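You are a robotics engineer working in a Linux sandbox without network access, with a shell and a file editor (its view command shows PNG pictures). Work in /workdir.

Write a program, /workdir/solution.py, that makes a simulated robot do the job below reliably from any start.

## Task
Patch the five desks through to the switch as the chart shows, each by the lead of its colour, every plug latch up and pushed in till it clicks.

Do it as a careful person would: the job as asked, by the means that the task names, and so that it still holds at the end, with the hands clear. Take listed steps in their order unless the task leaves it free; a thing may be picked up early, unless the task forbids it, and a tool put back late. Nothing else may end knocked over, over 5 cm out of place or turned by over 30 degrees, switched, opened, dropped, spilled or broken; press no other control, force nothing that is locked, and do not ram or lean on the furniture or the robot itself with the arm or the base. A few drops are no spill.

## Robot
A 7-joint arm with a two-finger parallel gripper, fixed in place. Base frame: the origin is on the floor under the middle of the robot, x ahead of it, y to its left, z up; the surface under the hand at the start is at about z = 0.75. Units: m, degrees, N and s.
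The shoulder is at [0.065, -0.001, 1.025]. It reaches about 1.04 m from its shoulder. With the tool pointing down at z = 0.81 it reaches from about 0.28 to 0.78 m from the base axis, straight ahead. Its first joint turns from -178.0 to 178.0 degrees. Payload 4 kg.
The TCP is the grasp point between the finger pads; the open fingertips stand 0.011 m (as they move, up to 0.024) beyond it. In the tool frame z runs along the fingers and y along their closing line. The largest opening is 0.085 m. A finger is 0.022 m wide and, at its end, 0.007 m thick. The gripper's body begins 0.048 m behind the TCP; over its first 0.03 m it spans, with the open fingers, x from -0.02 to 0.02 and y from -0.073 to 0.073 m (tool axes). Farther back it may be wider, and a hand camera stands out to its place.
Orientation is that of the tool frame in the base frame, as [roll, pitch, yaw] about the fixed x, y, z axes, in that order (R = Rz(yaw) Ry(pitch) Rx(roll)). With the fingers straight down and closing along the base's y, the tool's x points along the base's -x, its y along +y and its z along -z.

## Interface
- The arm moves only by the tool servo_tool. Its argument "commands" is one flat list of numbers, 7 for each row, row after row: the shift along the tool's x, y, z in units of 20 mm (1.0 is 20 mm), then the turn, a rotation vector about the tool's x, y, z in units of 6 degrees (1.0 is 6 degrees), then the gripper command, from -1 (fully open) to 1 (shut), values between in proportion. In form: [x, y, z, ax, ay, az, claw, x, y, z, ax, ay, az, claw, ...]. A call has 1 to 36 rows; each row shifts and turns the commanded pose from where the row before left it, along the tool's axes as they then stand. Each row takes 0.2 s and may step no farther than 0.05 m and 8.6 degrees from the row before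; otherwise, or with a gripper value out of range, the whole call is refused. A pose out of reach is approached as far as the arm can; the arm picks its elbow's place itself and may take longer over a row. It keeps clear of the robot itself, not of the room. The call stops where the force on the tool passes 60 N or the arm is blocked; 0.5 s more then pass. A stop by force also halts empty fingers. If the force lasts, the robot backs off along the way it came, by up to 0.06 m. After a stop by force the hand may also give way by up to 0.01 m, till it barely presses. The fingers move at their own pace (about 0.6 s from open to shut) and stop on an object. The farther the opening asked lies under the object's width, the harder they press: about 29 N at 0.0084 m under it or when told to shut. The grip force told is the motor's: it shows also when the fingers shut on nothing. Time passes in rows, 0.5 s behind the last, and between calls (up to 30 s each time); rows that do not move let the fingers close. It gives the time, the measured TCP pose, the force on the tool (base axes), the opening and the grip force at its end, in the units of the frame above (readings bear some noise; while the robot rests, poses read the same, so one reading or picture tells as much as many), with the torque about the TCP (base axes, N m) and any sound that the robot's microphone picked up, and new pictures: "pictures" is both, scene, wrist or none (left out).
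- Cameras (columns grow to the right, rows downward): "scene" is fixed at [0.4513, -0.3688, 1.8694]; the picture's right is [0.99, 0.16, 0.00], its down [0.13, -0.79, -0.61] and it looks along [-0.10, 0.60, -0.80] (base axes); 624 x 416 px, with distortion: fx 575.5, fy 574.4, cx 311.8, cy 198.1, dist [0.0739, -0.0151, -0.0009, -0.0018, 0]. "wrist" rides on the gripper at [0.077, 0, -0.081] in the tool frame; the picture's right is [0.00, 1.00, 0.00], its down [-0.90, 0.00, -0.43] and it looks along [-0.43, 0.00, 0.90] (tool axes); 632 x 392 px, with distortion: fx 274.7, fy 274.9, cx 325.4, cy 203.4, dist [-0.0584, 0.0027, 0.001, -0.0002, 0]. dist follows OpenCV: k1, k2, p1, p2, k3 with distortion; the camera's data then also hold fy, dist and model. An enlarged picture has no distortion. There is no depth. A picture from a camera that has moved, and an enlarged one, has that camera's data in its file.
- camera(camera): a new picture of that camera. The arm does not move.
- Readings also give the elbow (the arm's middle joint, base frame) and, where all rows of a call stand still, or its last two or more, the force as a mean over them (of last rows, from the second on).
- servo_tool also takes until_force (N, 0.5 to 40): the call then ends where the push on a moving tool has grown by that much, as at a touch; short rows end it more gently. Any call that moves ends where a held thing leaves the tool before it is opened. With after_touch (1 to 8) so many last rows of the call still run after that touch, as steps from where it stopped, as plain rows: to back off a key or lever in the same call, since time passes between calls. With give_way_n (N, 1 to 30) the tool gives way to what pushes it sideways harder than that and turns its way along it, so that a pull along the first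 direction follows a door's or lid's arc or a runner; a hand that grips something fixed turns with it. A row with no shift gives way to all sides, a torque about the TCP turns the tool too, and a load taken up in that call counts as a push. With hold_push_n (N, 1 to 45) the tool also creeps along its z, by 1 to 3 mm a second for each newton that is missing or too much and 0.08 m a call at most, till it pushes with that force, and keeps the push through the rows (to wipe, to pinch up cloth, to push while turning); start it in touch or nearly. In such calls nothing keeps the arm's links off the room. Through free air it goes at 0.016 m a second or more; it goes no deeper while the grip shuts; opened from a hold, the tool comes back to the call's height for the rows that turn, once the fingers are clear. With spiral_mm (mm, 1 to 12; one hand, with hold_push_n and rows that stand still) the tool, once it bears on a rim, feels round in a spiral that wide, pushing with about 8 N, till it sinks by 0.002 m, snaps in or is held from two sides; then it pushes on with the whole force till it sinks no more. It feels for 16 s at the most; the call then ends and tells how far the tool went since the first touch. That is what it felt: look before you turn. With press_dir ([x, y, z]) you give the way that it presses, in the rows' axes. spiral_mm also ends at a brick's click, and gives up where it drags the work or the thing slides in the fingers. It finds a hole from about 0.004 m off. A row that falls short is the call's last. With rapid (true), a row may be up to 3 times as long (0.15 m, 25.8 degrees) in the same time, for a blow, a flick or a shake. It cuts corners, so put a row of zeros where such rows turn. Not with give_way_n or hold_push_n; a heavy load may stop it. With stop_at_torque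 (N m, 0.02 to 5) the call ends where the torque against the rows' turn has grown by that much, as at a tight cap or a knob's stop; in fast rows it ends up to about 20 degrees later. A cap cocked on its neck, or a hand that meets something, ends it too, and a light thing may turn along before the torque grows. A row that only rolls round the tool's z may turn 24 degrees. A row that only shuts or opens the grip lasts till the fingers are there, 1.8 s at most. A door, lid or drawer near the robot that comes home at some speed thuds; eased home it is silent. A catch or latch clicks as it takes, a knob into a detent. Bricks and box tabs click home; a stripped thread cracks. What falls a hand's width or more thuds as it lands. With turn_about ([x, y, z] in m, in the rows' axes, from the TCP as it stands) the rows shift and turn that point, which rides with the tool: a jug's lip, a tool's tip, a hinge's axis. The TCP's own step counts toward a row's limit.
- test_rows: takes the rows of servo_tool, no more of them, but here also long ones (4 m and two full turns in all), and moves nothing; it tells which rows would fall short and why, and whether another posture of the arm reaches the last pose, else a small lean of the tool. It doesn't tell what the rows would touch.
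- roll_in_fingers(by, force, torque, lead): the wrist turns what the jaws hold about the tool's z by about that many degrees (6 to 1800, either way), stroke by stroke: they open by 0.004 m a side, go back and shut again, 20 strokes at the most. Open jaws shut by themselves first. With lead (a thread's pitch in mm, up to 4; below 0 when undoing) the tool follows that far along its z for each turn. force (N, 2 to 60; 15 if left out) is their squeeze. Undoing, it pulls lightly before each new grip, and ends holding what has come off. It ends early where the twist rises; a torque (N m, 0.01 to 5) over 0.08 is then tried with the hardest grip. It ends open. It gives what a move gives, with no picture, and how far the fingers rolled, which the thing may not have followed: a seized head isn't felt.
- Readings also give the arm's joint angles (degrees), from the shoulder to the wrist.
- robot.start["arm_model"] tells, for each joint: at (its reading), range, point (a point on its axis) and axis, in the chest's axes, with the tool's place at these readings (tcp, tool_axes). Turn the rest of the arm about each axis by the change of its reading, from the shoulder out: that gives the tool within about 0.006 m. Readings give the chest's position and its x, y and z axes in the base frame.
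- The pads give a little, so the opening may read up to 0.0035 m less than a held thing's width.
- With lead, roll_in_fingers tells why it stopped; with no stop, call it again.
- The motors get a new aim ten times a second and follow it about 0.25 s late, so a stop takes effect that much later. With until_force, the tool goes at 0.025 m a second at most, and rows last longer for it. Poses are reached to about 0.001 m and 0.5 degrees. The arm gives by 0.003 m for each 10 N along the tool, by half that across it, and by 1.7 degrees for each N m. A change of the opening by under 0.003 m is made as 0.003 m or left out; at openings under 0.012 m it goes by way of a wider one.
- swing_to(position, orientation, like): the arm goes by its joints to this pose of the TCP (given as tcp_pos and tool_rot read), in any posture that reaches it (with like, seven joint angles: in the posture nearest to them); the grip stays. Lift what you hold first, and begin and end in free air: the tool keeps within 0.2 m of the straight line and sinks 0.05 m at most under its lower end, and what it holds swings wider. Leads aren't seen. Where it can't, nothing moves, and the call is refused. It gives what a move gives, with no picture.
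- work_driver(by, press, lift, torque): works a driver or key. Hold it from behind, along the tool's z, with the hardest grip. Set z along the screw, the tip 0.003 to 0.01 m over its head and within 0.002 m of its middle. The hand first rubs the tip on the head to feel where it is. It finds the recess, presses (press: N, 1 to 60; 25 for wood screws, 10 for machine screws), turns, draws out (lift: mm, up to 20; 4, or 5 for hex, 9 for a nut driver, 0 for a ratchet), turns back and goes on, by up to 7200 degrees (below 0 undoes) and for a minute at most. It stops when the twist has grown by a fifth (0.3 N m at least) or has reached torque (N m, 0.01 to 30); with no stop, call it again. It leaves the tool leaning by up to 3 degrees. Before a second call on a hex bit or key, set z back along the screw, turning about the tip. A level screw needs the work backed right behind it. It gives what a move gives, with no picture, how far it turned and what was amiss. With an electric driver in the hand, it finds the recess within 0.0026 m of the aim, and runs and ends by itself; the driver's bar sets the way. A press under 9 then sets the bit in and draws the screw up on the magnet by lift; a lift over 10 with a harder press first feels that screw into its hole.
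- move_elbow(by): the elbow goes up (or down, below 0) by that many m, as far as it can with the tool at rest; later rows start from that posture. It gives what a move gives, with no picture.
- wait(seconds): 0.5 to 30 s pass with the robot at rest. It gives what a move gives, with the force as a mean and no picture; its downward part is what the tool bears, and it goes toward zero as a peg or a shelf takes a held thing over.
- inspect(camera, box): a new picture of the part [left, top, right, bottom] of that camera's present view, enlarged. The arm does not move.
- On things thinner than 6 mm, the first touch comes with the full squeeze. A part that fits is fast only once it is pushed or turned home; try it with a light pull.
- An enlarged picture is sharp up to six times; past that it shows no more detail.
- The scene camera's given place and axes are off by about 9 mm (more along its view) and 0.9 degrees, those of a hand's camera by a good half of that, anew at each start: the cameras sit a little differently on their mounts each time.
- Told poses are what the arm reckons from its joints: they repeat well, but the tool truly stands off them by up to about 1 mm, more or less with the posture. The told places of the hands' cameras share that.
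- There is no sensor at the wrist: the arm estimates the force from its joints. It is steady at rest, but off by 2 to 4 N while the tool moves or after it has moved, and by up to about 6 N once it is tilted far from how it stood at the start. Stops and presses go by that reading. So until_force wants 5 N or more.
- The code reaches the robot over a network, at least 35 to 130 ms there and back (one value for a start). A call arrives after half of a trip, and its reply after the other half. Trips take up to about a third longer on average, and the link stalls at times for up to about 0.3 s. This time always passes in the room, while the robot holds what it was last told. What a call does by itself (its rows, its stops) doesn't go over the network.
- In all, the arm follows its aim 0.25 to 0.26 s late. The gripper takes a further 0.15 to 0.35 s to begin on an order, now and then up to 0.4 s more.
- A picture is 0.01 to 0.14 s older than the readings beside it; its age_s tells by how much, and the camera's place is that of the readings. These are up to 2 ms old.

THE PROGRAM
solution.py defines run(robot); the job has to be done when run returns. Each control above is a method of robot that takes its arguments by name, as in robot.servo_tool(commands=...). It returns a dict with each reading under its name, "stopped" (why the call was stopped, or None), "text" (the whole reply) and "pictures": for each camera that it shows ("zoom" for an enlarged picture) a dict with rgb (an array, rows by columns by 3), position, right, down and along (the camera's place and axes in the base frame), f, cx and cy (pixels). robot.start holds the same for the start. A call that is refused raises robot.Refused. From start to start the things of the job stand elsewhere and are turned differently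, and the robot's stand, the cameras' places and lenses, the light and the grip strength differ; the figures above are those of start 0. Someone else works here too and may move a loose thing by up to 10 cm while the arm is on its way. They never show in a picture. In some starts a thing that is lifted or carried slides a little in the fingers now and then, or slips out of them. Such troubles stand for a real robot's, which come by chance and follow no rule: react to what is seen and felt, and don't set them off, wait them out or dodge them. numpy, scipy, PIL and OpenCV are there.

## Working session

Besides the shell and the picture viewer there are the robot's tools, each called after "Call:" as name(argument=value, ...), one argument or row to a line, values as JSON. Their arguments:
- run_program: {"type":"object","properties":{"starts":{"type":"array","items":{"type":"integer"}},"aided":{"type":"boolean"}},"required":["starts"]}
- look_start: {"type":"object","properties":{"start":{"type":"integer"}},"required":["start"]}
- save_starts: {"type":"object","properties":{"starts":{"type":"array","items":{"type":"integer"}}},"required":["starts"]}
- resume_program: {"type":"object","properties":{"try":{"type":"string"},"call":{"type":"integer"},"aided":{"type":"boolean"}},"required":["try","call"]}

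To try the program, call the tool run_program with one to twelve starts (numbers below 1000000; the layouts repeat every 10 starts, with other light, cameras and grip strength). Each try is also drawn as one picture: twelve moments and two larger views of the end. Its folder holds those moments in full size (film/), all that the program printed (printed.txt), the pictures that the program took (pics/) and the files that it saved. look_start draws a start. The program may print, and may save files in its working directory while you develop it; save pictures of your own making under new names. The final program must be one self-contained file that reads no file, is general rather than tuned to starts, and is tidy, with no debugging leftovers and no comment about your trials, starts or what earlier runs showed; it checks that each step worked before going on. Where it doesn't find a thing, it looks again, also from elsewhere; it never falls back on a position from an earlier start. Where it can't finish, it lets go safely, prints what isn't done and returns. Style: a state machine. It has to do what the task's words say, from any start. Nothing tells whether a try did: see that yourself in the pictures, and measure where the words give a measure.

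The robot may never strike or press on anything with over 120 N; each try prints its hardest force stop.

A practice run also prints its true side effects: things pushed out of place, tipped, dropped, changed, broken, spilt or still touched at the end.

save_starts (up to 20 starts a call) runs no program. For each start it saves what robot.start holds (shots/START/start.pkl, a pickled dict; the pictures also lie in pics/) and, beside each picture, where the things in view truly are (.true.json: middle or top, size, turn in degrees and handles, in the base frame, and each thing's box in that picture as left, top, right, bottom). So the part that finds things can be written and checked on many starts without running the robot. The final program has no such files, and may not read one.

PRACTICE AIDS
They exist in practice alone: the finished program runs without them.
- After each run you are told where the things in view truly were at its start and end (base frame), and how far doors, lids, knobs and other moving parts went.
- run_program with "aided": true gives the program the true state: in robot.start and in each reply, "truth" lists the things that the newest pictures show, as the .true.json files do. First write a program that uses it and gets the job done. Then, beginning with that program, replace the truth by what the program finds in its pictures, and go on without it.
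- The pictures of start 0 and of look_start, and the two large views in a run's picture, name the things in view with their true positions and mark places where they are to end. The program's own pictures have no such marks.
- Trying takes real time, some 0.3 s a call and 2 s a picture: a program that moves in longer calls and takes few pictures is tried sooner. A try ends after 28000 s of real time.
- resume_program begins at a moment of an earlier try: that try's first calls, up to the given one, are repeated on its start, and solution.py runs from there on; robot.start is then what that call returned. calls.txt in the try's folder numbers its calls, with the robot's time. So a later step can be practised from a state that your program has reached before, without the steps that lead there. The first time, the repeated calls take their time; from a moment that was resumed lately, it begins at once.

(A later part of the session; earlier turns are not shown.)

View /workdir/tmp/a.png

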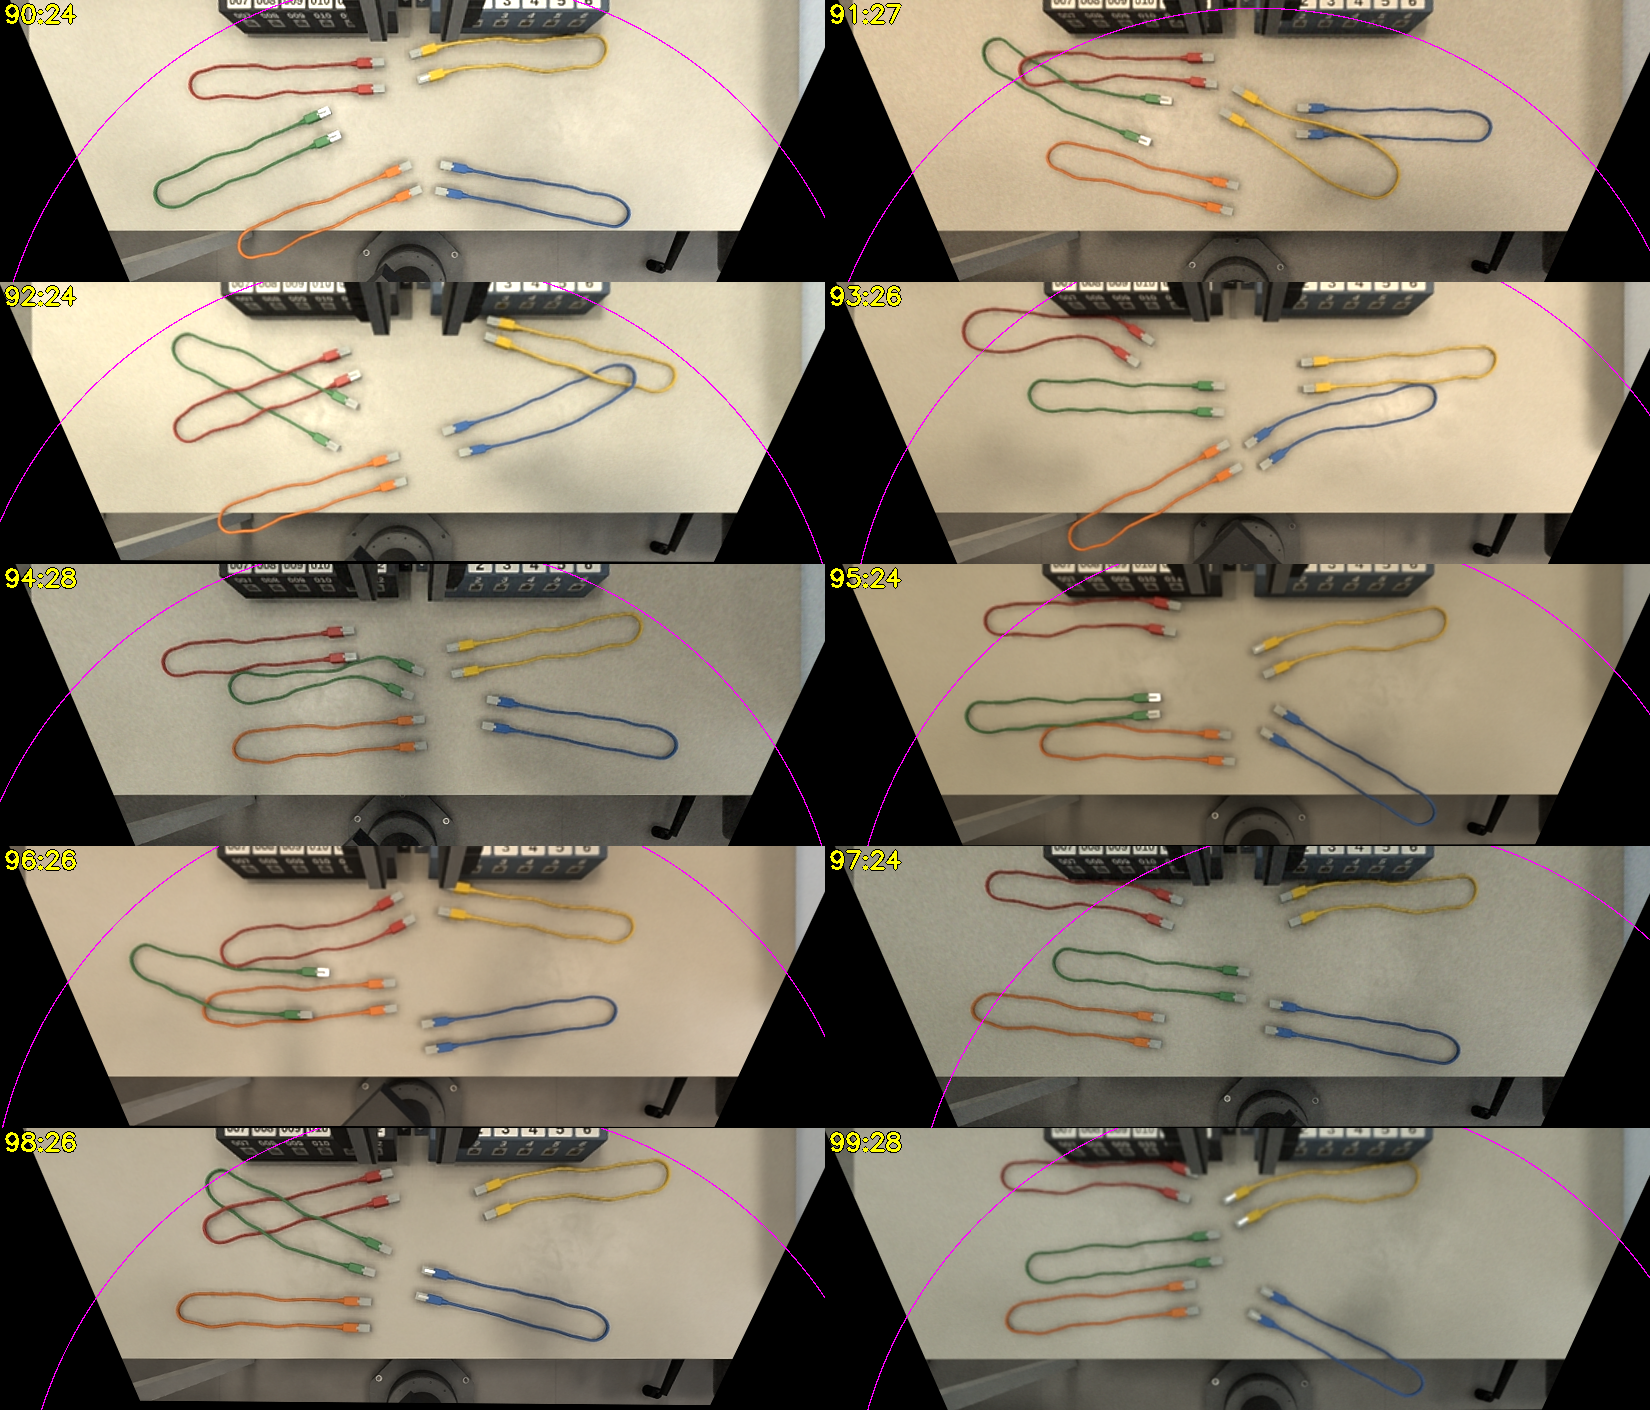

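```bash
cd /workdir && cat dev/mk.py dev/t7.py | cut -c1-220; grep -n "class Bench" -A48 src/d_box.py; ls tmp/ov | sed 's/_[0-9]*\.pkl//' | sort | uniq | tr '\n' ' ' | cut -c1-600
```

```text
# caches the overviews of runs (views, seated, truth) in tmp/ov/
exec(open('/workdir/dev/lib.py').read())
import os
os.makedirs('/workdir/tmp/ov',exist_ok=True)
for run in sys.argv[1:]:
    P=pics(run);m,B,pal=cal(run);S=states(run)
    for i,p in enumerate(P):
        if p['tag']=='CHOOSE' and p['pic']['f']<300:
            st=[s for s in S if s[0]<p['n']][-1]
            j=i
            while P[j-1]['tag']=='CHOOSE' and P[j-1]['pic']['f']>=300 and P[j-1]['n']>st[0]: j-=1
            pickle.dump(dict(pics=[q['pic'] for q in P[j:i+1]],m=m,B=[(b.foot,b.heading) for b in B],pal=(pal.white,pal.hues),socks=st[3],truth=p['truth']),open(f'/workdir/tmp/ov/{run}_{p["n"]:03d}.pkl','wb'))
exec(open('/workdir/dev/lib.py').read())
import os
ims=[]
for r in sys.argv[1:]:
    name=r if os.path.exists(f'/workdir/tmp/ov/{r}.pkl') else sorted(os.path.basename(f)[:-4] for f in glob.glob(f'/workdir/tmp/ov/{r}_*.pkl'))[0]
    pl,socks,T,vs=load_ov(name);t0=time.process_time()
    j=Job.__new__(Job);j.plan=pl;j.bench=pl.bench;j.sockets=socks;j.snags=[];j.tries=Counter();j.over=[set() for _ in range(5)];j.rounds=0;j.searches=0;out=[];j.say=lambda *w:out.append(w)
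    j.overview=lambda:pl;st=j.choose();t1=time.process_time()
    g=plan_grasp(pl,j.plug,j.others,0)
    tow=plan_tow(pl,j.plug,j.others);t2=time.process_time()
    print(name,out,st.name,'pinned',j.pinned,g and (g.gap,g.run_up),f'{t1-t0:.1f} {t2-t1:.1f}')
    im,px=top(vs,pl.bench.boxes);mark(im,px,j.plug);cv2.circle(im,tuple(px(j.socket.seat().pos).astype(int)),8,(255,0,255),2)
    if tow: cv2.polylines(im,[px([p for p,h in tow[1]]).astype(np.int32)],False,(255,0,255) if len(tow[1])==3 else (0,0,0),2)
    ims.append(tagged(im,name[9:]))
mont(ims,3,600,267)
82:class Bench:
83-    """The left and the right box, and the depth of the table in front of them."""
84-    boxes: list
85-    depth: float = 0.3
86-
87-    def __post_init__(self):
88-        self.middle = (self.boxes[0].foot + self.boxes[1].foot) / 2
89-        self.table, self.heading, self.axes = self.middle[2], self.boxes[0].heading, self.boxes[0].axes
90-
91-    def spot(self, ahead, left=0.0, up=0.0):
92-        return self.middle + self.axes @ [ahead, left, up]
93-
94-    def above(self, point, height):
95-        return np.append(point[:2], self.table + height)
96-
97-    def room(self, point):
98-        return min(box.distance(point) for box in self.boxes)
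99-
100-    def to_edge(self, points):
101-        """How far the points lie inside the table's front edge."""
102-        return (points - self.middle) @ self.axes[:, 0] + self.depth
103-
104-    def survey_table(self, view):
105-        """Notes where the table ends in front.  Returns its colour, which serves as the neutral one."""
106-        fronts = np.arange(0.05, 0.45, 2 * MM)
107-        points = grid(self.middle, self.axes[:, 1], np.arange(-0.3, 0.3, 5 * MM), -self.axes[:, 0], fronts)
108-        colours = ndimage.median_filter(np.median(view.sample(points), 1), (9, 1))
109-        steps = np.abs(np.log((colours[3:] + 8) / (colours[:-3] + 8))).max(1)
110-        self.depth = fronts[np.argmax((steps > 0.2) & (fronts[:-3] > 0.2) | (fronts[:-3] > 0.43)) + 2]
111-        return np.median(colours[fronts < 0.25], 0)
112-
113-
114-def find_boxes(view):
115-    """Rows of six labels at the height of a box's lid."""
116-    spots = []
117-    for quad in bright_quads(view):
118-        corners = view.on_level(quad, TABLE_Z + BOX_HEIGHT)
119-        sides = np.sort(np.linalg.norm(corners - np.roll(corners, 1, 0), axis=1))
120-        fits = np.abs(sides / np.repeat(LABEL_SIZE[::-1], 2) - 1).max() < 0.25
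121-        if fits and all(np.linalg.norm(corners.mean(0) - s) > 10 * MM for s in spots):
122-            spots.append(corners.mean(0))
123-    boxes = []
124-    for a in spots:
125-        for b in spots:
126-            if abs(np.linalg.norm(b - a) / (PITCH * (PORTS - 1)) - 1) > 0.08 or np.cross(b - a, a)[2] < 0:
127-                continue
128-            gaps = np.linalg.norm(np.linspace(a, b, PORTS)[:, None] - np.array(spots), axis=2).min(1)
129-            if (gaps < 5 * MM).sum() >= PORTS - 1:
130-                heading = bearing(b - a) + 90
012_start0 012_start1 012_start2 013_start1 013_start11 013_start16 013_start19 013_start21 013_start26 013_start29 013_start31 013_start36 013_start39 013_start6 013_start9 015_start1003 015_start1008 015_start40 015_start41 015_start42 015_start43 015_start44 015_start45 015_start46 015_start47 015_start48 015_start49 017_start70 017_start71 017_start72 017_start73 017_start74 017_start75 017_start76 017_start77 017_start78 017_start79 017_start81 017_start82 
```

```bash
cd /workdir && wc -l src/*.py dev/*.py && cat src/a_head.py src/b_arm.py
```

```text
    81 src/a_head.py
   135 src/b_arm.py
    78 src/c_cam.py
   182 src/d_box.py
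   115 src/e_read.py
   318 src/f_plug.py
   215 src/g_grasp.py
   657 src/h_job.py
     3 dev/al.py
    34 dev/al2.py
    19 dev/ba0.py
    36 dev/ba1.py
    89 dev/base.py
    37 dev/brief.py
    19 dev/c9.py
    10 dev/c9b.py
    23 dev/c9c.py
     5 dev/calls.py
    17 dev/col.py
    23 dev/e1.py
    18 dev/e2.py
    35 dev/e3.py
    20 dev/e4.py
    34 dev/e5.py
    27 dev/e6.py
    23 dev/e7.py
    27 dev/e8.py
    10 dev/en.py
    26 dev/ev.py
    16 dev/fit1.py
    24 dev/hook.py
    13 dev/lay.py
    63 dev/lib.py
    25 dev/m1.py
    12 dev/mk.py
    17 dev/mont.py
    12 dev/ov.py
    13 dev/ov2.py
    54 dev/q.py
    20 dev/replay.py
    13 dev/t1.py
    11 dev/t10.py
     7 dev/t11.py
     6 dev/t12.py
    10 dev/t13.py
    13 dev/t14.py
     5 dev/t15.py
    18 dev/t16.py
    13 dev/t17.py
    11 dev/t2.py
     3 dev/t3.py
    11 dev/t4.py
     6 dev/t5.py
     8 dev/t6.py
    15 dev/t7.py
     7 dev/t8.py
    10 dev/t9.py
    24 dev/tr.py
    33 dev/trace.py
    33 dev/x1.py
    12 dev/x2.py
    19 dev/x3.py
     1 dev/x4.py
    19 dev/x5.py
  2893 total
"""Patch five desks through to a switch as the patch chart shows.

The wrist camera finds the two boxes, calibrates its own mount on their jacks and labels, and
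reads the chart.  Then, plug by plug: look, grip from above, carry, measure plug and jack in one
picture, push till the latch clicks, let go.  `Job` is the state machine.
"""
import math
from collections import Counter
from dataclasses import dataclass, field
from enum import Enum, auto
from itertools import combinations, permutations, product

import cv2
import numpy as np
from scipy import ndimage
from scipy.optimize import least_squares
from scipy.spatial.transform import Rotation

MM = 0.001
UP = np.array([0.0, 0.0, 1.0])
TABLE_Z = 0.75
LEADS = 5

# The boxes.  Heights are above the table.
PORTS, PITCH = 6, 38 * MM
BOX_WIDTH, BOX_DEPTH, BOX_HEIGHT = 249 * MM, 105 * MM, 60 * MM
JACK_HEIGHT, FRAME_HEIGHT = 30 * MM, 30.9 * MM
FRAME_SIZE, LABEL_SIZE, LABEL_BACK = (19.2 * MM, 18.9 * MM), (33.4 * MM, 22.5 * MM), 15.1 * MM

# A plug, from the middle of its coloured boot: x toward the nose, z toward the latch.
BOOT = np.array([12.2, 7.0, 6.0]) * MM
NOSE = np.array([30.2, 5.85, 4.05]) * MM
TAIL = -22.4 * MM
SEATED = 13.5 * MM
CABLE_LENGTH, CABLE_WIDTH = 0.555, 4.6 * MM

# The hand.
FULL_GAP, OPEN = 85 * MM, 22 * MM
TIP, HOVER = 24.5 * MM, 100 * MM
# Its outline beside the jaws: height over the fingertips, and how far it stands out from a pad.
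HAND = np.array([[0, 7.5], [6, 10], [12, 13], [39, 14], [46, 29], [60, 37], [80, 48]]) * MM

# The arm: its shoulder, the way from its wrist to the TCP, and how far it gives for each newton.
SHOULDER = np.array([0.065, 0.0, 1.025])
WRIST, GIVE = 0.31, 0.3 * MM


def unit(v):
    return np.asarray(v, float) / np.linalg.norm(v)


def wrap(degrees):
    return (degrees + 180) % 360 - 180


def bearing(v):
    return math.degrees(math.atan2(v[1], v[0]))


def level_axes(heading):
    """Columns: ahead, left and up, for a heading in degrees."""
    return Rotation.from_euler("z", heading, degrees=True).as_matrix()


def tool_axes(heading, lean=0.0):
    """Fingers down, or leaning ahead; they close across the heading and the camera is behind."""
    return Rotation.from_euler("yz", [180 - lean, heading], degrees=True).as_matrix()


def rectangle(middle, a, b):
    return np.array([middle - a - b, middle + a - b, middle + a + b, middle - a + b])


def stretch(pos, heading=0.0, lean=0.0):
    """How far the wrist is from the shoulder.  The elbow is straight at 0.73."""
    return np.linalg.norm(pos - WRIST * tool_axes(heading, lean)[:, 2] - SHOULDER)


def lean_for(pos, heading, most=16):
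    """The least lean that brings the pose within easy reach."""
    return min(range(0, most + 1, 4), key=lambda lean: max(stretch(pos, heading, lean), 0.695))
class Arm:
    """Absolute moves on top of the robot's relative rows."""

    def __init__(self, robot):
        self.robot = robot
        self.claw = -1.0
        self.heard = ""
        self.note(robot.start)
        self.aim_here()

    def note(self, reply):
        self.pos = np.array(reply["tcp_pos"], float)
        self.axes = Rotation.from_euler("xyz", reply["tool_rot"], degrees=True).as_matrix()
        self.force = np.array(reply["contact_force"], float)
        self.gap = reply["finger_gap"]
        self.joints = reply["joint angles"]
        self.stopped = reply["stopped"]
        self.fell_short = any(key.startswith("out of reach") for key in reply)
        self.heard += str(reply.get("heard") or "")

    def aim_here(self):
        self.aim, self.aim_axes = self.pos.copy(), self.axes.copy()

    @property
    def heading(self):
        return bearing(self.aim_axes[:, 1]) - 90

    @property
    def lean(self):
        z = self.aim_axes[:, 2]
        return math.degrees(math.atan2(z @ level_axes(self.heading)[:, 0], -z[2]))

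    def follow(self, poses, rest=1, **options):
        """Runs through the poses, one row each.  True if nothing stopped the move."""
        while poses:
            batch, poses = poses[:34], poses[34:]
            rows, pos, axes = [], self.aim, self.aim_axes
            for to, to_axes in batch:
                turn = Rotation.from_matrix(axes.T @ to_axes).as_rotvec(degrees=True)
                rows += [*(axes.T @ (to - pos) / 0.02), *(turn / 6), self.claw]
                pos, axes = to, to_axes
            if not poses:
                rows += [0, 0, 0, 0, 0, 0, self.claw] * rest
            self.note(self.robot.servo_tool(commands=[float(r) for r in rows], **options))
            if self.stopped and "row's line" in self.stopped:
                way = unit(pos - self.aim + 1e-9)
                self.aim = self.aim + way * ((self.pos - self.aim) @ way)
                if not np.allclose(axes, self.aim_axes, atol=0.01):
                    self.aim_axes = self.axes.copy()
                return False
            if self.stopped or self.fell_short:
                self.aim_here()
                return False
            self.aim, self.aim_axes = pos.copy(), axes.copy()
        if np.linalg.norm(self.force) < 6:
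            # The commanded pose isn't reported; unloaded readings scatter round it.
            slip = Rotation.from_matrix(self.aim_axes.T @ self.axes).as_rotvec()
            self.aim = self.aim + 0.3 * (self.pos - self.aim)
            self.aim_axes = self.aim_axes @ Rotation.from_rotvec(0.3 * slip).as_matrix()
        return True

    def line(self, to, axes=None, step=0.03, **options):
        """A straight move, with at most a small turn."""
        axes = self.aim_axes if axes is None else axes
        turn = Rotation.from_matrix(self.aim_axes.T @ axes).as_rotvec()
        n = max(1, math.ceil(np.linalg.norm(to - self.aim) / step),
                math.ceil(math.degrees(np.linalg.norm(turn)) / 5))
        return self.follow([(self.aim + (to - self.aim) * s,
                             self.aim_axes @ Rotation.from_rotvec(turn * s).as_matrix())
                            for s in np.arange(1, n + 1) / n], **options)

    def turn_to(self, to, heading):
        """The turn to that pose which doesn't pass the heading that faces the robot."""
        before, after = bearing(self.aim - SHOULDER), bearing(to - SHOULDER)
        return wrap(heading - after) - wrap(self.heading - before) + wrap(after - before)

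    def travel(self, to, heading, lean=0.0, step=0.04, spin=7.5, **options):
        """A move with any turn."""
        turn, tilt = self.turn_to(to, heading), lean - self.lean
        roll = Rotation.from_matrix(tool_axes(self.heading, self.lean).T @ self.aim_axes)
        angle = math.hypot(turn, tilt) + math.degrees(roll.magnitude())
        n = max(1, math.ceil(np.linalg.norm(to - self.aim) / step), math.ceil(angle / spin))
        return self.follow([(self.aim + (to - self.aim) * s,
                             tool_axes(self.heading + turn * s, self.lean + tilt * s)
                             @ Rotation.from_rotvec(roll.as_rotvec() * (1 - s)).as_matrix())
                            for s in np.arange(1, n + 1) / n], rest=2, **options)

    def rise_to(self, z, step=0.03):
        return self.aim[2] >= z or self.line(np.append(self.aim[:2], z), step=step, rest=0)

    def touch(self, way, force=6.0):
        """Moves along `way` till it meets something.  True if it did."""
        return not self.line(self.aim + way, step=4 * MM, rest=0, until_force=force)

    def open_to(self, gap):
        claw = 1 - 2 * gap / FULL_GAP
        if claw != self.claw:
            self.claw = claw
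            self.follow([(self.aim, self.aim_axes)], rest=0)

    def press(self, way, force, rows, **options):
        """Pushes along `way` (base axes) with a steady force."""
        if self.follow([(self.aim, self.aim_axes)] * rows, rest=0, hold_push_n=force,
                       press_dir=[float(v) for v in self.aim_axes.T @ way], **options):
            self.aim = self.aim + way * ((self.pos - self.aim - GIVE * self.force) @ way)

    def relax(self, way):
        """Takes a push along `way` off."""
        self.line(self.aim + way * (GIVE * self.force @ way), step=6 * MM)

    def reset_posture(self):
        """Elbow up, and the last joint mid-range when the camera is behind the fingers."""
        azimuth = bearing(self.pos - SHOULDER)
        first = 1 if self.joints[2] > 0 else -1
        for reach, height, lean in ((0.42, 1.12, 0), (0.5, 1.15, 20), (0.35, 1.2, 10), (0.58, 1.25, 50)):
            for side in (first, -first):
                pos = SHOULDER * [1, 1, 0] + level_axes(azimuth) @ [reach, 0, height]
                rot = Rotation.from_matrix(tool_axes(azimuth, lean)).as_euler("xyz", degrees=True)
                like = [azimuth + side * 20, 25, side * 30, 85, side * 160, -75, 0]
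                try:
                    self.note(self.robot.swing_to(position=pos.tolist(), orientation=rot.tolist(), like=like))
                except self.robot.Refused:
                    continue
                self.aim_here()
                if self.joints[5] < 0:
                    return True
        return False

    def raise_elbow(self):
        try:
            self.note(self.robot.move_elbow(by=0.3))
        except self.robot.Refused:
            pass
```

```bash
cd /workdir && cat src/g_grasp.py
```

```text
@dataclass
class Grasp:
    """The tool's pose with the open fingertips on the table.  They come down `run_up` behind it
    and slide forward, which sweeps other cables off the plug."""
    pos: np.ndarray
    axes: np.ndarray
    heading: float
    gap: float
    run_up: float = 0.0

    @property
    def landing(self):
        return self.pos - level_axes(self.heading)[:, 0] * self.run_up


def rolled_axes(heading, lean, roll):
    return Rotation.from_rotvec(level_axes(heading)[:, 0] * math.radians(roll)).as_matrix() @ tool_axes(heading, lean)


def grasp_at(bench, point, heading, gap, lean=0.0, roll=0.0, run_up=0.0):
    axes = rolled_axes(heading, lean, roll)
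    tips = bench.above(point, np.abs(axes[2, :2]) @ [11 * MM, gap / 2 + 7 * MM])
    return Grasp(tips - axes[:, 2] * TIP, axes, heading, gap, run_up)


def hand_is_clear(plan, pos, axes, gap, margin=2 * MM):
    """Whether the hand can come straight down to this pose past the boxes and the seated plugs."""
    heights = np.arange(0, 80, 3) * MM
    out, half = gap / 2 + np.interp(heights, *HAND.T), np.where(heights < 37 * MM, 11 * MM, 14 * MM)
    points = pos + np.vstack([np.column_stack([x * half, y * out, TIP - heights])
                              for x in (-1, 0, 1) for y in (-1, -0.5, 0, 0.5, 1)]) @ axes.T
    low = points[points[:, 2] < plan.bench.table + BOX_HEIGHT + margin]
    if any((box.distance(low) < margin).any() for box in plan.bench.boxes):
        return False
    for plug in plan.seated:
        x, y, z = ((low - plug.pos) @ plug.axes).T
        if ((x > TAIL - 8 * MM) & (np.abs(y) < BOOT[1] + margin) & (z < BOOT[2] + margin)).any():
            return False
    return True


def can_reach(point, heading):
    """Whether the hand can hover over this point of the table with that heading."""
    hover = np.append(point[:2], TABLE_Z + HOVER)
    return abs(wrap(heading - bearing(point - SHOULDER))) < 152 and 0.28 < stretch(hover) < 0.72


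def clutter(plan, plugs):
    """The plan's obstacles: 1 for a cable, 4 for a plug."""
    image = np.float32(plan.leads >= 0)
    for plug in plugs:
        paint_hull(image, plan.cells(plug.hull()), 4)
    return image


def clutter_around(plan, plug, others, length):
    """The obstacles that stay when the plug is moved with that length of its cable."""
    moved = np.zeros(plan.leads.shape, np.uint8)
    course = np.vstack([plug.at(NOSE[0]), plug.cable[:round(length / LINK)]])
    cv2.polylines(moved, [plan.cells(course).round().astype(np.int32)], False, 1, round(24 * MM / plan.cell))
    image = clutter(plan, others)
    return np.where(moved & (plan.leads == plug.lead) & (image < 4), 0, image)


def under_fingers(plan, image, grasp, start, end):
    """The image under the fingertips while they slide from `start` to `end`, behind the grasp."""
    out = np.arange(-1, 10, 1.5) + grasp.gap / 2 / MM
    points = patch(np.arange(-start / MM - 12, 12.1 - end / MM, 2), [*out, *-out])
    return plan.lookup(grasp.pos + grasp.axes[:, 2] * TIP + points @ level_axes(grasp.heading).T, image)


def is_covered(plan, plug):
    leads = plan.lookup(plug.pos + patch(range(-20, 31), (-3, 0, 3)) @ plug.axes.T)
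    return ((leads >= 0) & (leads != plug.lead)).sum() > 5


def plan_grasp(plan, plug, others, lean):
    """The plainest way to take the plug by its boot with the camera behind it, or None."""
    if not can_reach(plug.pos, plug.heading):
        return None
    image = clutter(plan, others)
    paint_hull(image, plan.cells(plug.hull(1.5 * MM)), 0)
    covered = is_covered(plan, plug)
    best_cost, best = math.inf, None
    for roll, gap, back, run_up in product((0, 8, -8, 13, -13), (22, 19), (2, 7, 11, -4), range(0, 49, 6)):
        cost = roll ** 2 / 32 + (22 - gap) / 4 + max(back, -3 * back) / 6 + run_up / 15 + (run_up > 0)
        if cost >= best_cost:
            continue
        grasp = grasp_at(plan.bench, plug.at(-back * MM), plug.heading, gap * MM, lean, roll, run_up * MM)
        landing = under_fingers(plan, image, grasp, grasp.run_up, grasp.run_up)
        if landing.mean() > 0.01:
            if covered or run_up or roll or landing.max() > 1:
                continue
            cost += 2
        if under_fingers(plan, image, grasp, grasp.run_up, 0).max() > 1:
            cost += 3
        if cost < best_cost and all(hand_is_clear(plan, pos, grasp.axes, grasp.gap) and plan.bench.to_edge(pos) > 0
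                                    for pos in (grasp.pos, grasp.landing)):
            best_cost, best = cost, grasp
    return best


def crowding(plan, image, pos, heading):
    """How poor a place this is for a plug that is to be picked up."""
    bench, axes = plan.bench, level_axes(heading)
    near = plan.lookup(pos + patch(range(-36, 37, 3), range(-27, 28, 3)) @ axes.T, image).mean()
    wide = plan.lookup(pos + patch(range(-54, 55, 6), range(-48, 49, 6)) @ axes.T, image).mean()
    ahead, left, _ = (pos - bench.middle) @ bench.axes
    astray = max(0, 85 * MM - bench.room(pos)) + max(0, ahead + 60 * MM) + 3 * max(0, 50 * MM - bench.to_edge(pos), abs(left) - 0.4)
    grasp = grasp_at(bench, pos, heading, OPEN)
    awkward = not (can_reach(pos, heading - 15) and can_reach(pos, heading + 15) and hand_is_clear(plan, grasp.pos, grasp.axes, OPEN, 12 * MM))
    return 30 * near + 15 * wide + astray / (15 * MM) + 4 * awkward


def plan_tow(plan, plug, others, skip=0):
    """A grasp on the plug's cable, and points and headings for the hand that bring the plug into
    the open.  None if the cable has no free stretch."""
    bench, image = plan.bench, clutter(plan, others)
    best_cost, best = math.inf, None
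    for k in range(3 + skip, min(len(plug.cable) - 3, round(0.6 * CABLE_LENGTH / LINK)), 2):
        length = k * LINK
        if length / (60 * MM) + 1 > best_cost:
            break
        spot, heading = plug.cable[k], bearing(plug.cable[k - 2] - plug.cable[k + 2])
        grasp = grasp_at(bench, spot, heading if can_reach(spot, heading) else heading + 180, 17 * MM)
        if (under_fingers(plan, image, grasp, 2 * MM, -2 * MM).mean() > 0.01 or bench.to_edge(spot) < 15 * MM
                or not can_reach(spot, grasp.heading) or not hand_is_clear(plan, grasp.pos, grasp.axes, grasp.gap, 3 * MM)):
            continue
        liftable = plug.score and length < 90 * MM and not plan.on_top(plug, length + 30 * MM)
        around = clutter_around(plan, plug, others, length + (0.03 if liftable else 0.1))
        cost, path = (plan_swing if liftable else plan_pull)(plan, plug, around, grasp, length, best_cost - length / (60 * MM))
        if path:
            best_cost, best = cost + length / (60 * MM), (grasp, path)
    return best


def may_tow(plan, plug, grasp, length, hand, turn):
    """Whether the hand may go there with the cable, held that far from the plug."""
    def strain(point):
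        ahead, left, _ = (point - bench.middle) @ bench.axes
        taut = [np.linalg.norm(point - seated.at(TAIL)) + length + plug.unseen + 50 * MM - CABLE_LENGTH
                for seated in plan.seated if seated.lead == plug.lead]
        return np.array([55 * MM - bench.to_edge(point), abs(left) - 0.56, *taut])

    bench = plan.bench
    return ((strain(hand) <= np.maximum(strain(grasp.pos), 0)).all() and can_reach(hand, grasp.heading + turn)
            and hand_is_clear(plan, hand, tool_axes(grasp.heading + turn), grasp.gap, 3 * MM))


def plan_pull(plan, plug, around, grasp, length, best_cost):
    """The cheapest straight pull that trails the plug into the open, and its cost."""
    rod, best = (plug.pos - grasp.pos)[:2], None
    reach, k = np.linalg.norm(rod) + plug.unseen, round(length / LINK)
    for angle in range(-100, 101, 20):
        way, path = level_axes(bearing(plug.cable[k + 2] - plug.cable[k - 2]) + angle)[:, 0], []
        trailer, turn = grasp.pos[:2] + unit(rod) * reach, 0
        for n in range(1, 31):
            hand, cost = grasp.pos + way * n * 10 * MM, n / 10 + abs(angle) / 150
            trailer = hand[:2] + unit(trailer - hand[:2]) * reach
            turn += np.clip(wrap(bearing(trailer - hand[:2]) - bearing(rod) - turn), -7, 7)
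            if cost > best_cost or not may_tow(plan, plug, grasp, length, hand, turn):
                break
            path.append((hand + UP * 18 * MM, grasp.heading + turn))
            if n >= 4 and n % 2 == 0:
                trailing = plug.heading if reach > 0.15 else bearing(rod)
                cost += crowding(plan, around, plan.bench.above(trailer, BOOT[2]), trailing + turn)
                if cost < best_cost:
                    best_cost, best = cost, [(grasp.pos + UP * 18 * MM, grasp.heading), path[-1]]
    return best_cost, best


def plan_swing(plan, plug, around, grasp, length, best_cost):
    """The cheapest way to lift the plug by a short bit of its cable and lay it in the open, and its cost."""
    rod, best = (plug.pos - grasp.pos) * [1, 1, 0], None
    for shift, turn in product(patch(range(-144, 145, 18), range(-144, 145, 18)), (0, 25, -25, 50, -50)):
        cost = np.linalg.norm(shift) / (70 * MM) + abs(turn) / 50
        hand, swung = grasp.pos + shift, level_axes(turn) @ rod
        if cost > best_cost or np.linalg.norm(shift + swung - rod) < 30 * MM:
            continue
        cost += crowding(plan, around, plan.bench.above(hand + swung, BOOT[2]), plug.heading + turn)
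        if cost < best_cost and may_tow(plan, plug, grasp, length, hand, turn):
            lift, heading = UP * (length + 45 * MM), grasp.heading + turn
            best_cost, best = cost, [(grasp.pos + lift, grasp.heading), (hand + lift + unit(swung) * length / 2, heading),
                                     (hand + UP * 18 * MM, heading)]
    return best_cost, best


def finished_course(bench, seats):
    """Roughly where a lead comes to lie once both its plugs are in: a V that points at the robot."""
    tails = np.array([bench.above(seat.at(TAIL), BOOT[2]) for seat in seats])
    sag = 0.92 * math.sqrt(max(CABLE_LENGTH ** 2 - np.sum((tails[0] - tails[1]) ** 2), 0)) / 2
    knees, tip = tails - bench.axes[:, 0] * 0.2 * sag, tails.mean(0) - bench.axes[:, 0] * sag
    return np.vstack([np.linspace(a, b, 20) for tail, knee in zip(tails, knees) for a, b in ((tail, knee), (knee, tip))])


def brink(bench, plug):
    """Where the plug's cable runs over the table's edge, or None."""
    return next((point for point in plug.cable if bench.to_edge(point) < 0), None)


def hindrance(plan, seats, later):
    """How much it gets in the way of the plugs `later` that another lead is in its seats."""
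    course = finished_course(plan.bench, seats)
    weight, reach = (3, 45 * MM) if any(brink(plan.bench, plug) is not None for plug in later) else (1, 28 * MM)
    cost = 0
    for plug in later:
        cost += 2 * any(np.linalg.norm((plug.pos - seat.at(TAIL))[:2]) < 60 * MM for seat in seats)
        cost += weight * (np.linalg.norm(course - plug.pos, axis=1).min() < reach)
    return cost


def winding(plug):
    """Above zero if the plug's cable turns to the plug's right, as that of a pair's left plug does."""
    ways = np.diff(plug.cable[::4], axis=0)
    return wrap(np.diff(np.degrees(np.arctan2(ways[:, 1], ways[:, 0])))).sum()
```

```bash
cd /workdir && sed -n 1,340p src/h_job.py
```

```text
STANDOFF = 19 * MM
PLAY, UNLATCHED = 1.2 * MM, 2.5 * MM  # How far out a plug may seem when it is home, and when it surely isn't.
IN_FINGERS = np.array([0.8 * MM, 1 * MM, 2 * MM, 0.005, 0.1, 0.005])  # How far off a held plug may sit.
MAX_SURVEYS, MAX_ROUNDS, MAX_PUSHES, MAX_FAULTS = 3, 40, 3, 8


class Caught(Exception):
    """A cable holds the hand."""


class State(Enum):
    SURVEY = auto()
    CALIBRATE = auto()
    READ = auto()
    CHOOSE = auto()
    PICK = auto()
    INSPECT = auto()
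    GRIP = auto()
    LIFT = auto()
    CARRY = auto()
    ALIGN = auto()
    ENTER = auto()
    PUSH = auto()
    RELEASE = auto()
    TOW = auto()
    REGRIP = auto()
    SET_DOWN = auto()
    PUT_BACK = auto()
    LET_GO = auto()
    TURN_OVER = auto()
    CHECK = auto()
    RETIRE = auto()
    DONE = auto()


@dataclass(eq=False)
class Socket:
    """A jack that the chart wants filled."""
    lead: int
    box: Box
    index: int
    name: str
    filled: bool = False
    clicked: bool = False
    pushes: int = 0
    play: float = PLAY

    def seat(self):
        return Plug(self.lead, self.box.port(self.index, back=SEATED - NOSE[0]), self.box.axes)

    @property
    def lean(self):
        """How the hand has to lean to push a plug in here."""
        return lean_for(self.box.port(self.index, 50 * MM), self.box.heading)

    def vacate(self):
        self.filled, self.clicked, self.pushes, self.play = False, False, 0, PLAY


class Job:
    def __init__(self, robot):
        self.robot = robot
        self.arm = Arm(robot)
        self.eye = Eye(robot, self.arm)
        self.boxes, self.views, self.sockets, self.snags = [], [], [], []
        self.surveys, self.rounds, self.searches, self.faults = 0, 0, 0, 0
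        self.chosen = None
        self.tries, self.turnings = Counter(), {}
        self.over = [set() for _ in range(LEADS)]

    def run(self):
        state = State.SURVEY
        while state is not State.DONE:
            try:
                state = self.step(state)
            except Exception as trouble:
                state = self.recover(state, trouble)
        if not self.sockets:
            print("Not done: the boxes or the chart could not be made out.")
        for socket in self.sockets:
            if not socket.filled:
                print("Not done:", socket.name)

    def step(self, state):
        return getattr(self, state.name.lower())()

    def recover(self, state, trouble):
        """After a refused call or a picture that made no sense: lets go safely and starts afresh."""
        print(f"{state.name} was given up: {trouble!r}")
        self.faults += 1
        self.arm.aim_here()
        if state is State.RETIRE:
            return State.DONE
        if self.chosen:
            self.snags.append(self.chosen)
        if state in (State.LIFT, State.CARRY, State.ALIGN, State.TURN_OVER):
            return State.SET_DOWN
        return State.LET_GO

    # Finding the boxes and reading the chart.

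    def survey(self):
        """Sweeps the table for the two boxes; each further sweep looks from elsewhere."""
        self.surveys += 1
        if self.surveys > MAX_SURVEYS:
            return State.RETIRE
        self.arm.open_to(OPEN)
        if self.arm.joints[5] > 0 or self.surveys > 1:
            self.arm.reset_posture()
        self.boxes, self.views = [], []
        start = bearing(self.arm.pos - SHOULDER)
        reach, lean, distance = ((0.6, 15, 0.38), (0.7, 25, 0.42), (0.5, 5, 0.4))[self.surveys - 1]
        for azimuth in sorted(range(-35 - 10 * self.surveys, 96 + 10 * self.surveys, 30), key=lambda a: abs(a - start)):
            self.eye.face(SHOULDER * [1, 1, 0] + level_axes(azimuth) @ [reach, 0, TABLE_Z + BOX_HEIGHT], azimuth, lean, distance)
            for box in find_boxes(self.eye.shoot()):
                if all(np.linalg.norm(box.foot - other.foot) > 0.1 for other in self.boxes):
                    self.boxes.append(box)
            if len(self.boxes) == 2:
                self.boxes.sort(key=lambda box: -bearing(box.foot))
                return State.CALIBRATE
        return State.SURVEY

    def calibrate(self):
        for k, turn, lean, distance, slant in [(0, 0, 25, 0.27, 15), (0, 80, 0, 0.28, 12), (0, -65, 5, 0.30, 12),
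                                               (1, -90, 0, 0.28, 12), (1, 0, 30, 0.27, 15), (1, 60, 5, 0.30, 12)]:
            box = self.boxes[k]
            self.eye.face(box.foot + UP * 45 * MM, box.heading + turn + 5 * (self.surveys - 1), lean, distance, slant)
            view = self.eye.shoot(box.marks(), 20)
            self.views.append((view, bright_quads(view)))
            self.eye.mount, self.boxes, counts, miss = calibrate(self.views, self.boxes, self.eye.mount)
        self.say("calibrated", counts, miss)
        return State.READ if min(counts) >= 2 * PORTS and miss < 0.6 else State.SURVEY

    def read(self):
        """Reads the labels and the chart, from one place after another, till they agree."""
        bench = self.bench = Bench(self.boxes)
        views = [view for view, _ in self.views]
        self.stand_back()
        white = bench.survey_table(self.eye.shoot())
        ahead, left, _ = bench.axes.T
        for side, lean, distance in ((0, 40, 0.42), (0.03, 50, 0.42), (-0.06, 45, 0.4), (0, 35, 0.48)):
            for box in self.boxes:
                box.names = read_labels(views, box)
            middle = bench.spot(0.17, side, 0.14)
            self.eye.face(middle, bench.heading, lean, distance)
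            rows = read_chart(self.eye.shoot(rectangle(middle, left * 0.2, ahead * 0.06 + UP * 0.12)), white, self.boxes)
            self.say("chart", bench.depth, [(a, round(b), c) for a, b, c in rows])
            self.sockets = self.sockets_for(rows)
            if self.sockets:
                self.palette = Palette(white, [hue for _, hue, _ in rows])
                return State.CHOOSE
            for box in self.boxes:
                self.eye.face(box.port(2.5, BOX_HEIGHT, LABEL_BACK), box.heading, lean - 30, 0.28)
                views.append(self.eye.shoot(box.marks(), 20))
        return State.SURVEY

    def sockets_for(self, rows):
        """The jacks that the chart's rows name; none unless each row joins one box to the other."""
        names = [name for desk, _, port in rows for name in (desk, port)]
        if len(rows) != LEADS or None in names or len(set(names)) < len(names):
            return []
        for boxes in (self.boxes, self.boxes[::-1]):
            if all(box.names.count(name) == 1 for box, name in zip(boxes * LEADS, names)):
                return [Socket(lead, box, box.names.index(name), f"{colour_name(hue)} lead in {name}")
                        for lead, (desk, hue, port) in enumerate(rows) for box, name in zip(boxes, (desk, port))]
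        return []

    # Choosing a plug.

    def withdraw(self, to, heading, lean):
        """Moves the empty hand away from its work, feeling for a cable that has caught on a finger."""
        guard = {"until_force": 11} if len(self.seated()) > 1 else {}
        for _ in range(3):
            arrived = self.arm.travel(to, heading, lean, **guard)
            if not self.arm.stopped:
                return arrived
            self.unhook()
        raise Caught

    def unhook(self):
        """Opens wide and passes over the jacks: there the cable's own pull draws it off the finger."""
        arm, bench = self.arm, self.bench
        side = np.clip((arm.aim - bench.middle) @ bench.axes[:, 1], -0.1, 0.1)
        self.say("unhook", (arm.aim - bench.middle) @ bench.axes / MM, arm.force @ bench.axes)
        arm.line(bench.spot(-0.06, side, 0.11), until_force=20)
        if arm.pos[2] > bench.table + 0.08:
            arm.open_to(FULL_GAP)
            arm.line(bench.spot(0.02, side, 0.11), until_force=20)
            arm.line(bench.above(arm.aim, 0.28), until_force=11)
            arm.open_to(OPEN)

    def stand_back(self, side=0.0):
        """Takes the hand high above the table, from where the camera sees all of it."""
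        arm, bench = self.arm, self.bench
        pose = bench.spot(-0.165, side, 0.35), bench.heading, -6
        if arm.aim[2] < bench.table + 0.125:
            self.withdraw(bench.above(arm.aim, 0.13), arm.heading, arm.lean)
        if not self.withdraw(*pose) or abs(arm.joints[2]) > 120:
            arm.reset_posture()
            arm.travel(*pose)
        if abs(arm.joints[2]) > 70:
            arm.raise_elbow()

    def seated(self):
        return [socket.seat() for socket in self.sockets if socket.filled]

    def anchor(self, lead):
        """The lead's plug that is in its jack already, or None."""
        return next((plug for plug in self.seated() if plug.lead == lead), None)

    def overview(self):
        bench, side = self.bench, (0, 0.15, -0.15)[self.searches % 3]
        self.stand_back(side)
        ahead, left, _ = bench.axes.T
        views = [self.eye.shoot(rectangle(bench.spot(-0.15, side + half), left * 0.14, ahead * 0.16)) for half in (0.12, -0.12)]
        views.append(self.eye.shoot())
        return Plan(views, self.palette, bench, self.seated(), bench.spot(-0.15, side), bench.axes, (0.24, 0.55), MM)

    def failures(self, plug):
        """How often the plug has been tried in vain where it lies now.  Out of reach counts as once."""
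        out_of_reach = not can_reach(plug.pos, plug.heading) or self.bench.to_edge(plug.pos) < 0
        tries = sum(old.lead == plug.lead and np.linalg.norm(old.pos - plug.pos) < 15 * MM for old in self.snags)
        return 2 * tries + 1 if out_of_reach else tries

    def snag(self, state):
        self.snags.append(self.chosen)
        return state

    def next_lead(self, loose):
        """The first of the order in which the leads get least in each other's way.  Worst is to
        lift a lead that lies under another, as that hauls it along."""
        def cost(first, later):
            seats = [socket.seat() for socket in self.sockets if socket.lead == first]
            return (hindrance(self.plan, seats, loose[later]) + 10 * (later in self.over[first])
                    + 5 * bool(self.anchor(later)) + 6 * (self.tries[first] // 6))

        costs = {pair: cost(*pair) for pair in permutations(loose, 2)}
        nearest_first = sorted(loose, key=lambda lead: min(self.bench.room(plug.pos) for plug in loose[lead]))
        order = min(permutations(nearest_first), key=lambda leads: sum(costs[pair] for pair in combinations(leads, 2)))
        self.say("order", order, self.over)
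        # A lead that is woven into this one gets one end plugged in before it can be hauled away.
        woven = self.over[order[0]] if self.anchor(order[0]) else ()
        return next((lead for lead in order if lead in woven and not self.anchor(lead) and self.tries[lead] < 4), order[0])

    def choose(self):
        self.rounds += 1
        empty = [socket for socket in self.sockets if not socket.filled]
        if not empty or self.rounds > MAX_ROUNDS:
            return State.CHECK
        self.plan = self.overview()
        loose = {lead: self.plan.loose_plugs(lead) for lead in {socket.lead for socket in empty}}
        self.searches = 0 if all(loose.values()) else self.searches + 1
        loose = {lead: plugs for lead, plugs in loose.items() if plugs}
        if not loose:
            return State.CHOOSE
        for lead, plugs in loose.items():
            # A crossing that was seen once counts for as long as the two leads touch.
            self.over[lead] = self.over[lead].union(*map(self.plan.on_top, plugs)) & self.plan.touching(lead) & set(loose)
        lead = self.next_lead(loose)
        self.tries[lead] += 1
        plugs, sockets = loose[lead], sorted((s for s in empty if s.lead == lead), key=lambda s: -bearing(s.box.foot))
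        # The left plug of a pair goes to the left box, so that the lead isn't crossed.
        self.pairs = list(zip(sorted(plugs, key=winding, reverse=True), sockets) if len(plugs) == 2 else product(plugs, sockets))
        self.loose, self.doubted = [plug for plugs in loose.values() for plug in plugs], []
        return State.PICK

    def pick(self):
        """Of the lead's plugs, the one that gives least trouble.  Else the one whose jack is nearer
        to the cable, as that leaves the other plug where it lies."""
        self.plug, self.socket = min(self.pairs, key=lambda pair: (
            self.failures(pair[0]), not pair[0].score, pair[0] in self.doubted,
            np.linalg.norm(pair[0].cable.mean(0) - pair[1].seat().pos)))
        self.chosen, self.others = self.plug, [plug for plug in self.loose if plug is not self.plug]
        self.pinned = bool(self.over[self.plug.lead] or self.plan.on_top(self.plug, 0.1))
        return State.TOW if self.failures(self.plug) % 2 else State.INSPECT

    def overlook(self, point, heading):
        """The stance that has the camera above the point and a little behind it."""
        lean = lean_for(self.bench.above(point + level_axes(heading)[:, 0] * 45 * MM, HOVER + 15 * MM), heading)
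        return self.eye.stance(point, heading, lean, (self.bench.table + 0.196 - point[2]) / math.cos(math.radians(10 + lean)), 10)

    def inspect(self):
        """A close look, and the choice of a grasp."""
        plug = self.plug
        self.arm.travel(*self.overlook(plug.pos, plug.heading))
        view = self.eye.shoot(rectangle(plug.at(-15 * MM), plug.axes[:, 0] * 50 * MM, plug.axes[:, 1] * 50 * MM))
        near = Plan([view], self.palette, self.bench, self.seated(), plug.pos, plug.axes, (80 * MM, 60 * MM), 0.5 * MM)
        doubt, likeness = (10 * MM, 0.9) if plug.score else (25 * MM, 0.7)
        found = [p for p in near.search(plug.lead)
                 if np.linalg.norm(p.pos - plug.pos) < doubt and p.axes[:, 0] @ plug.axes[:, 0] > likeness]
        if not found:
            return self.snag(State.CHOOSE if plug.score else State.PICK)
        leads = self.palette.classify(view)
        self.plug = fit_plug(view, leads, found[0], np.array([3 * MM, 3 * MM, 1 * MM, 0.02, 0.03, 0.1]))
        self.plug.cable = plug.cable
        self.grasp = plan_grasp(near, self.plug, self.others, self.socket.lean)
        self.covered = is_covered(near, self.plug)
        self.latch_up = latch_notch(view, leads, self.plug) > 1.2 * MM
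        self.say("near", self.plug, "notch", latch_notch(view, leads, self.plug), "covered", self.covered, self.grasp)
        if not self.grasp or self.plug.score < 0.3:
            return self.snag(State.PICK)
        if not self.latch_up and len(self.pairs) > 1 and plug not in self.doubted:
            self.doubted.append(plug)
            return State.PICK
        return State.GRIP

    # Picking it up.

    def come_down(self, grasp):
        """Lowers the open fingers till they touch.  Returns how far that is above the table."""
        arm = self.arm
        arm.open_to(grasp.gap)
        if (arm.line(self.bench.above(grasp.landing, HOVER), grasp.axes, rest=0)
                and arm.line(grasp.landing + UP * 40 * MM, step=20 * MM)):
            arm.touch(-UP * 52 * MM, 7)
        return arm.pos[2] - grasp.pos[2]

    def grip(self):
        arm, plug, grasp = self.arm, self.plug, self.grasp
        height = self.come_down(grasp)
        self.say("touched", height)
        if abs(height) > 6.5 * MM:
            return self.snag(State.CHOOSE)
        arm.line(grasp.pos + UP * (height + 0.8 * MM), step=6 * MM, until_force=10)
        arm.open_to(0)
        if arm.gap > 2 * BOOT[1] + 2 * MM and height < 3 * MM:
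            # A cable lies beside the boot: grip above it.
            arm.open_to(grasp.gap)
            arm.line(arm.aim + UP * 4.7 * MM)
            arm.open_to(0)
        self.say("shut", arm.gap, (arm.pos - grasp.pos) @ plug.axes)
        on_its_side = abs(arm.gap - 2 * BOOT[2]) < 0.8 * MM
        if abs(arm.gap - 2 * BOOT[1]) > 1.2 * MM and not on_its_side:
            arm.open_to(grasp.gap)
            return self.snag(State.CHOOSE)
        local = arm.axes.T @ (self.bench.above(plug.pos, BOOT[2] + abs(arm.axes[2, 1]) * 5 * MM) - arm.pos)
        self.held = local * [1, 0, 1], tool_axes(0, self.socket.lean).T
        if self.covered or grasp.run_up:
            back = arm.aim - plug.axes[:, 0] * 45 * MM + UP * 6 * MM
            if hand_is_clear(self.plan, back, arm.aim_axes, arm.gap):
```

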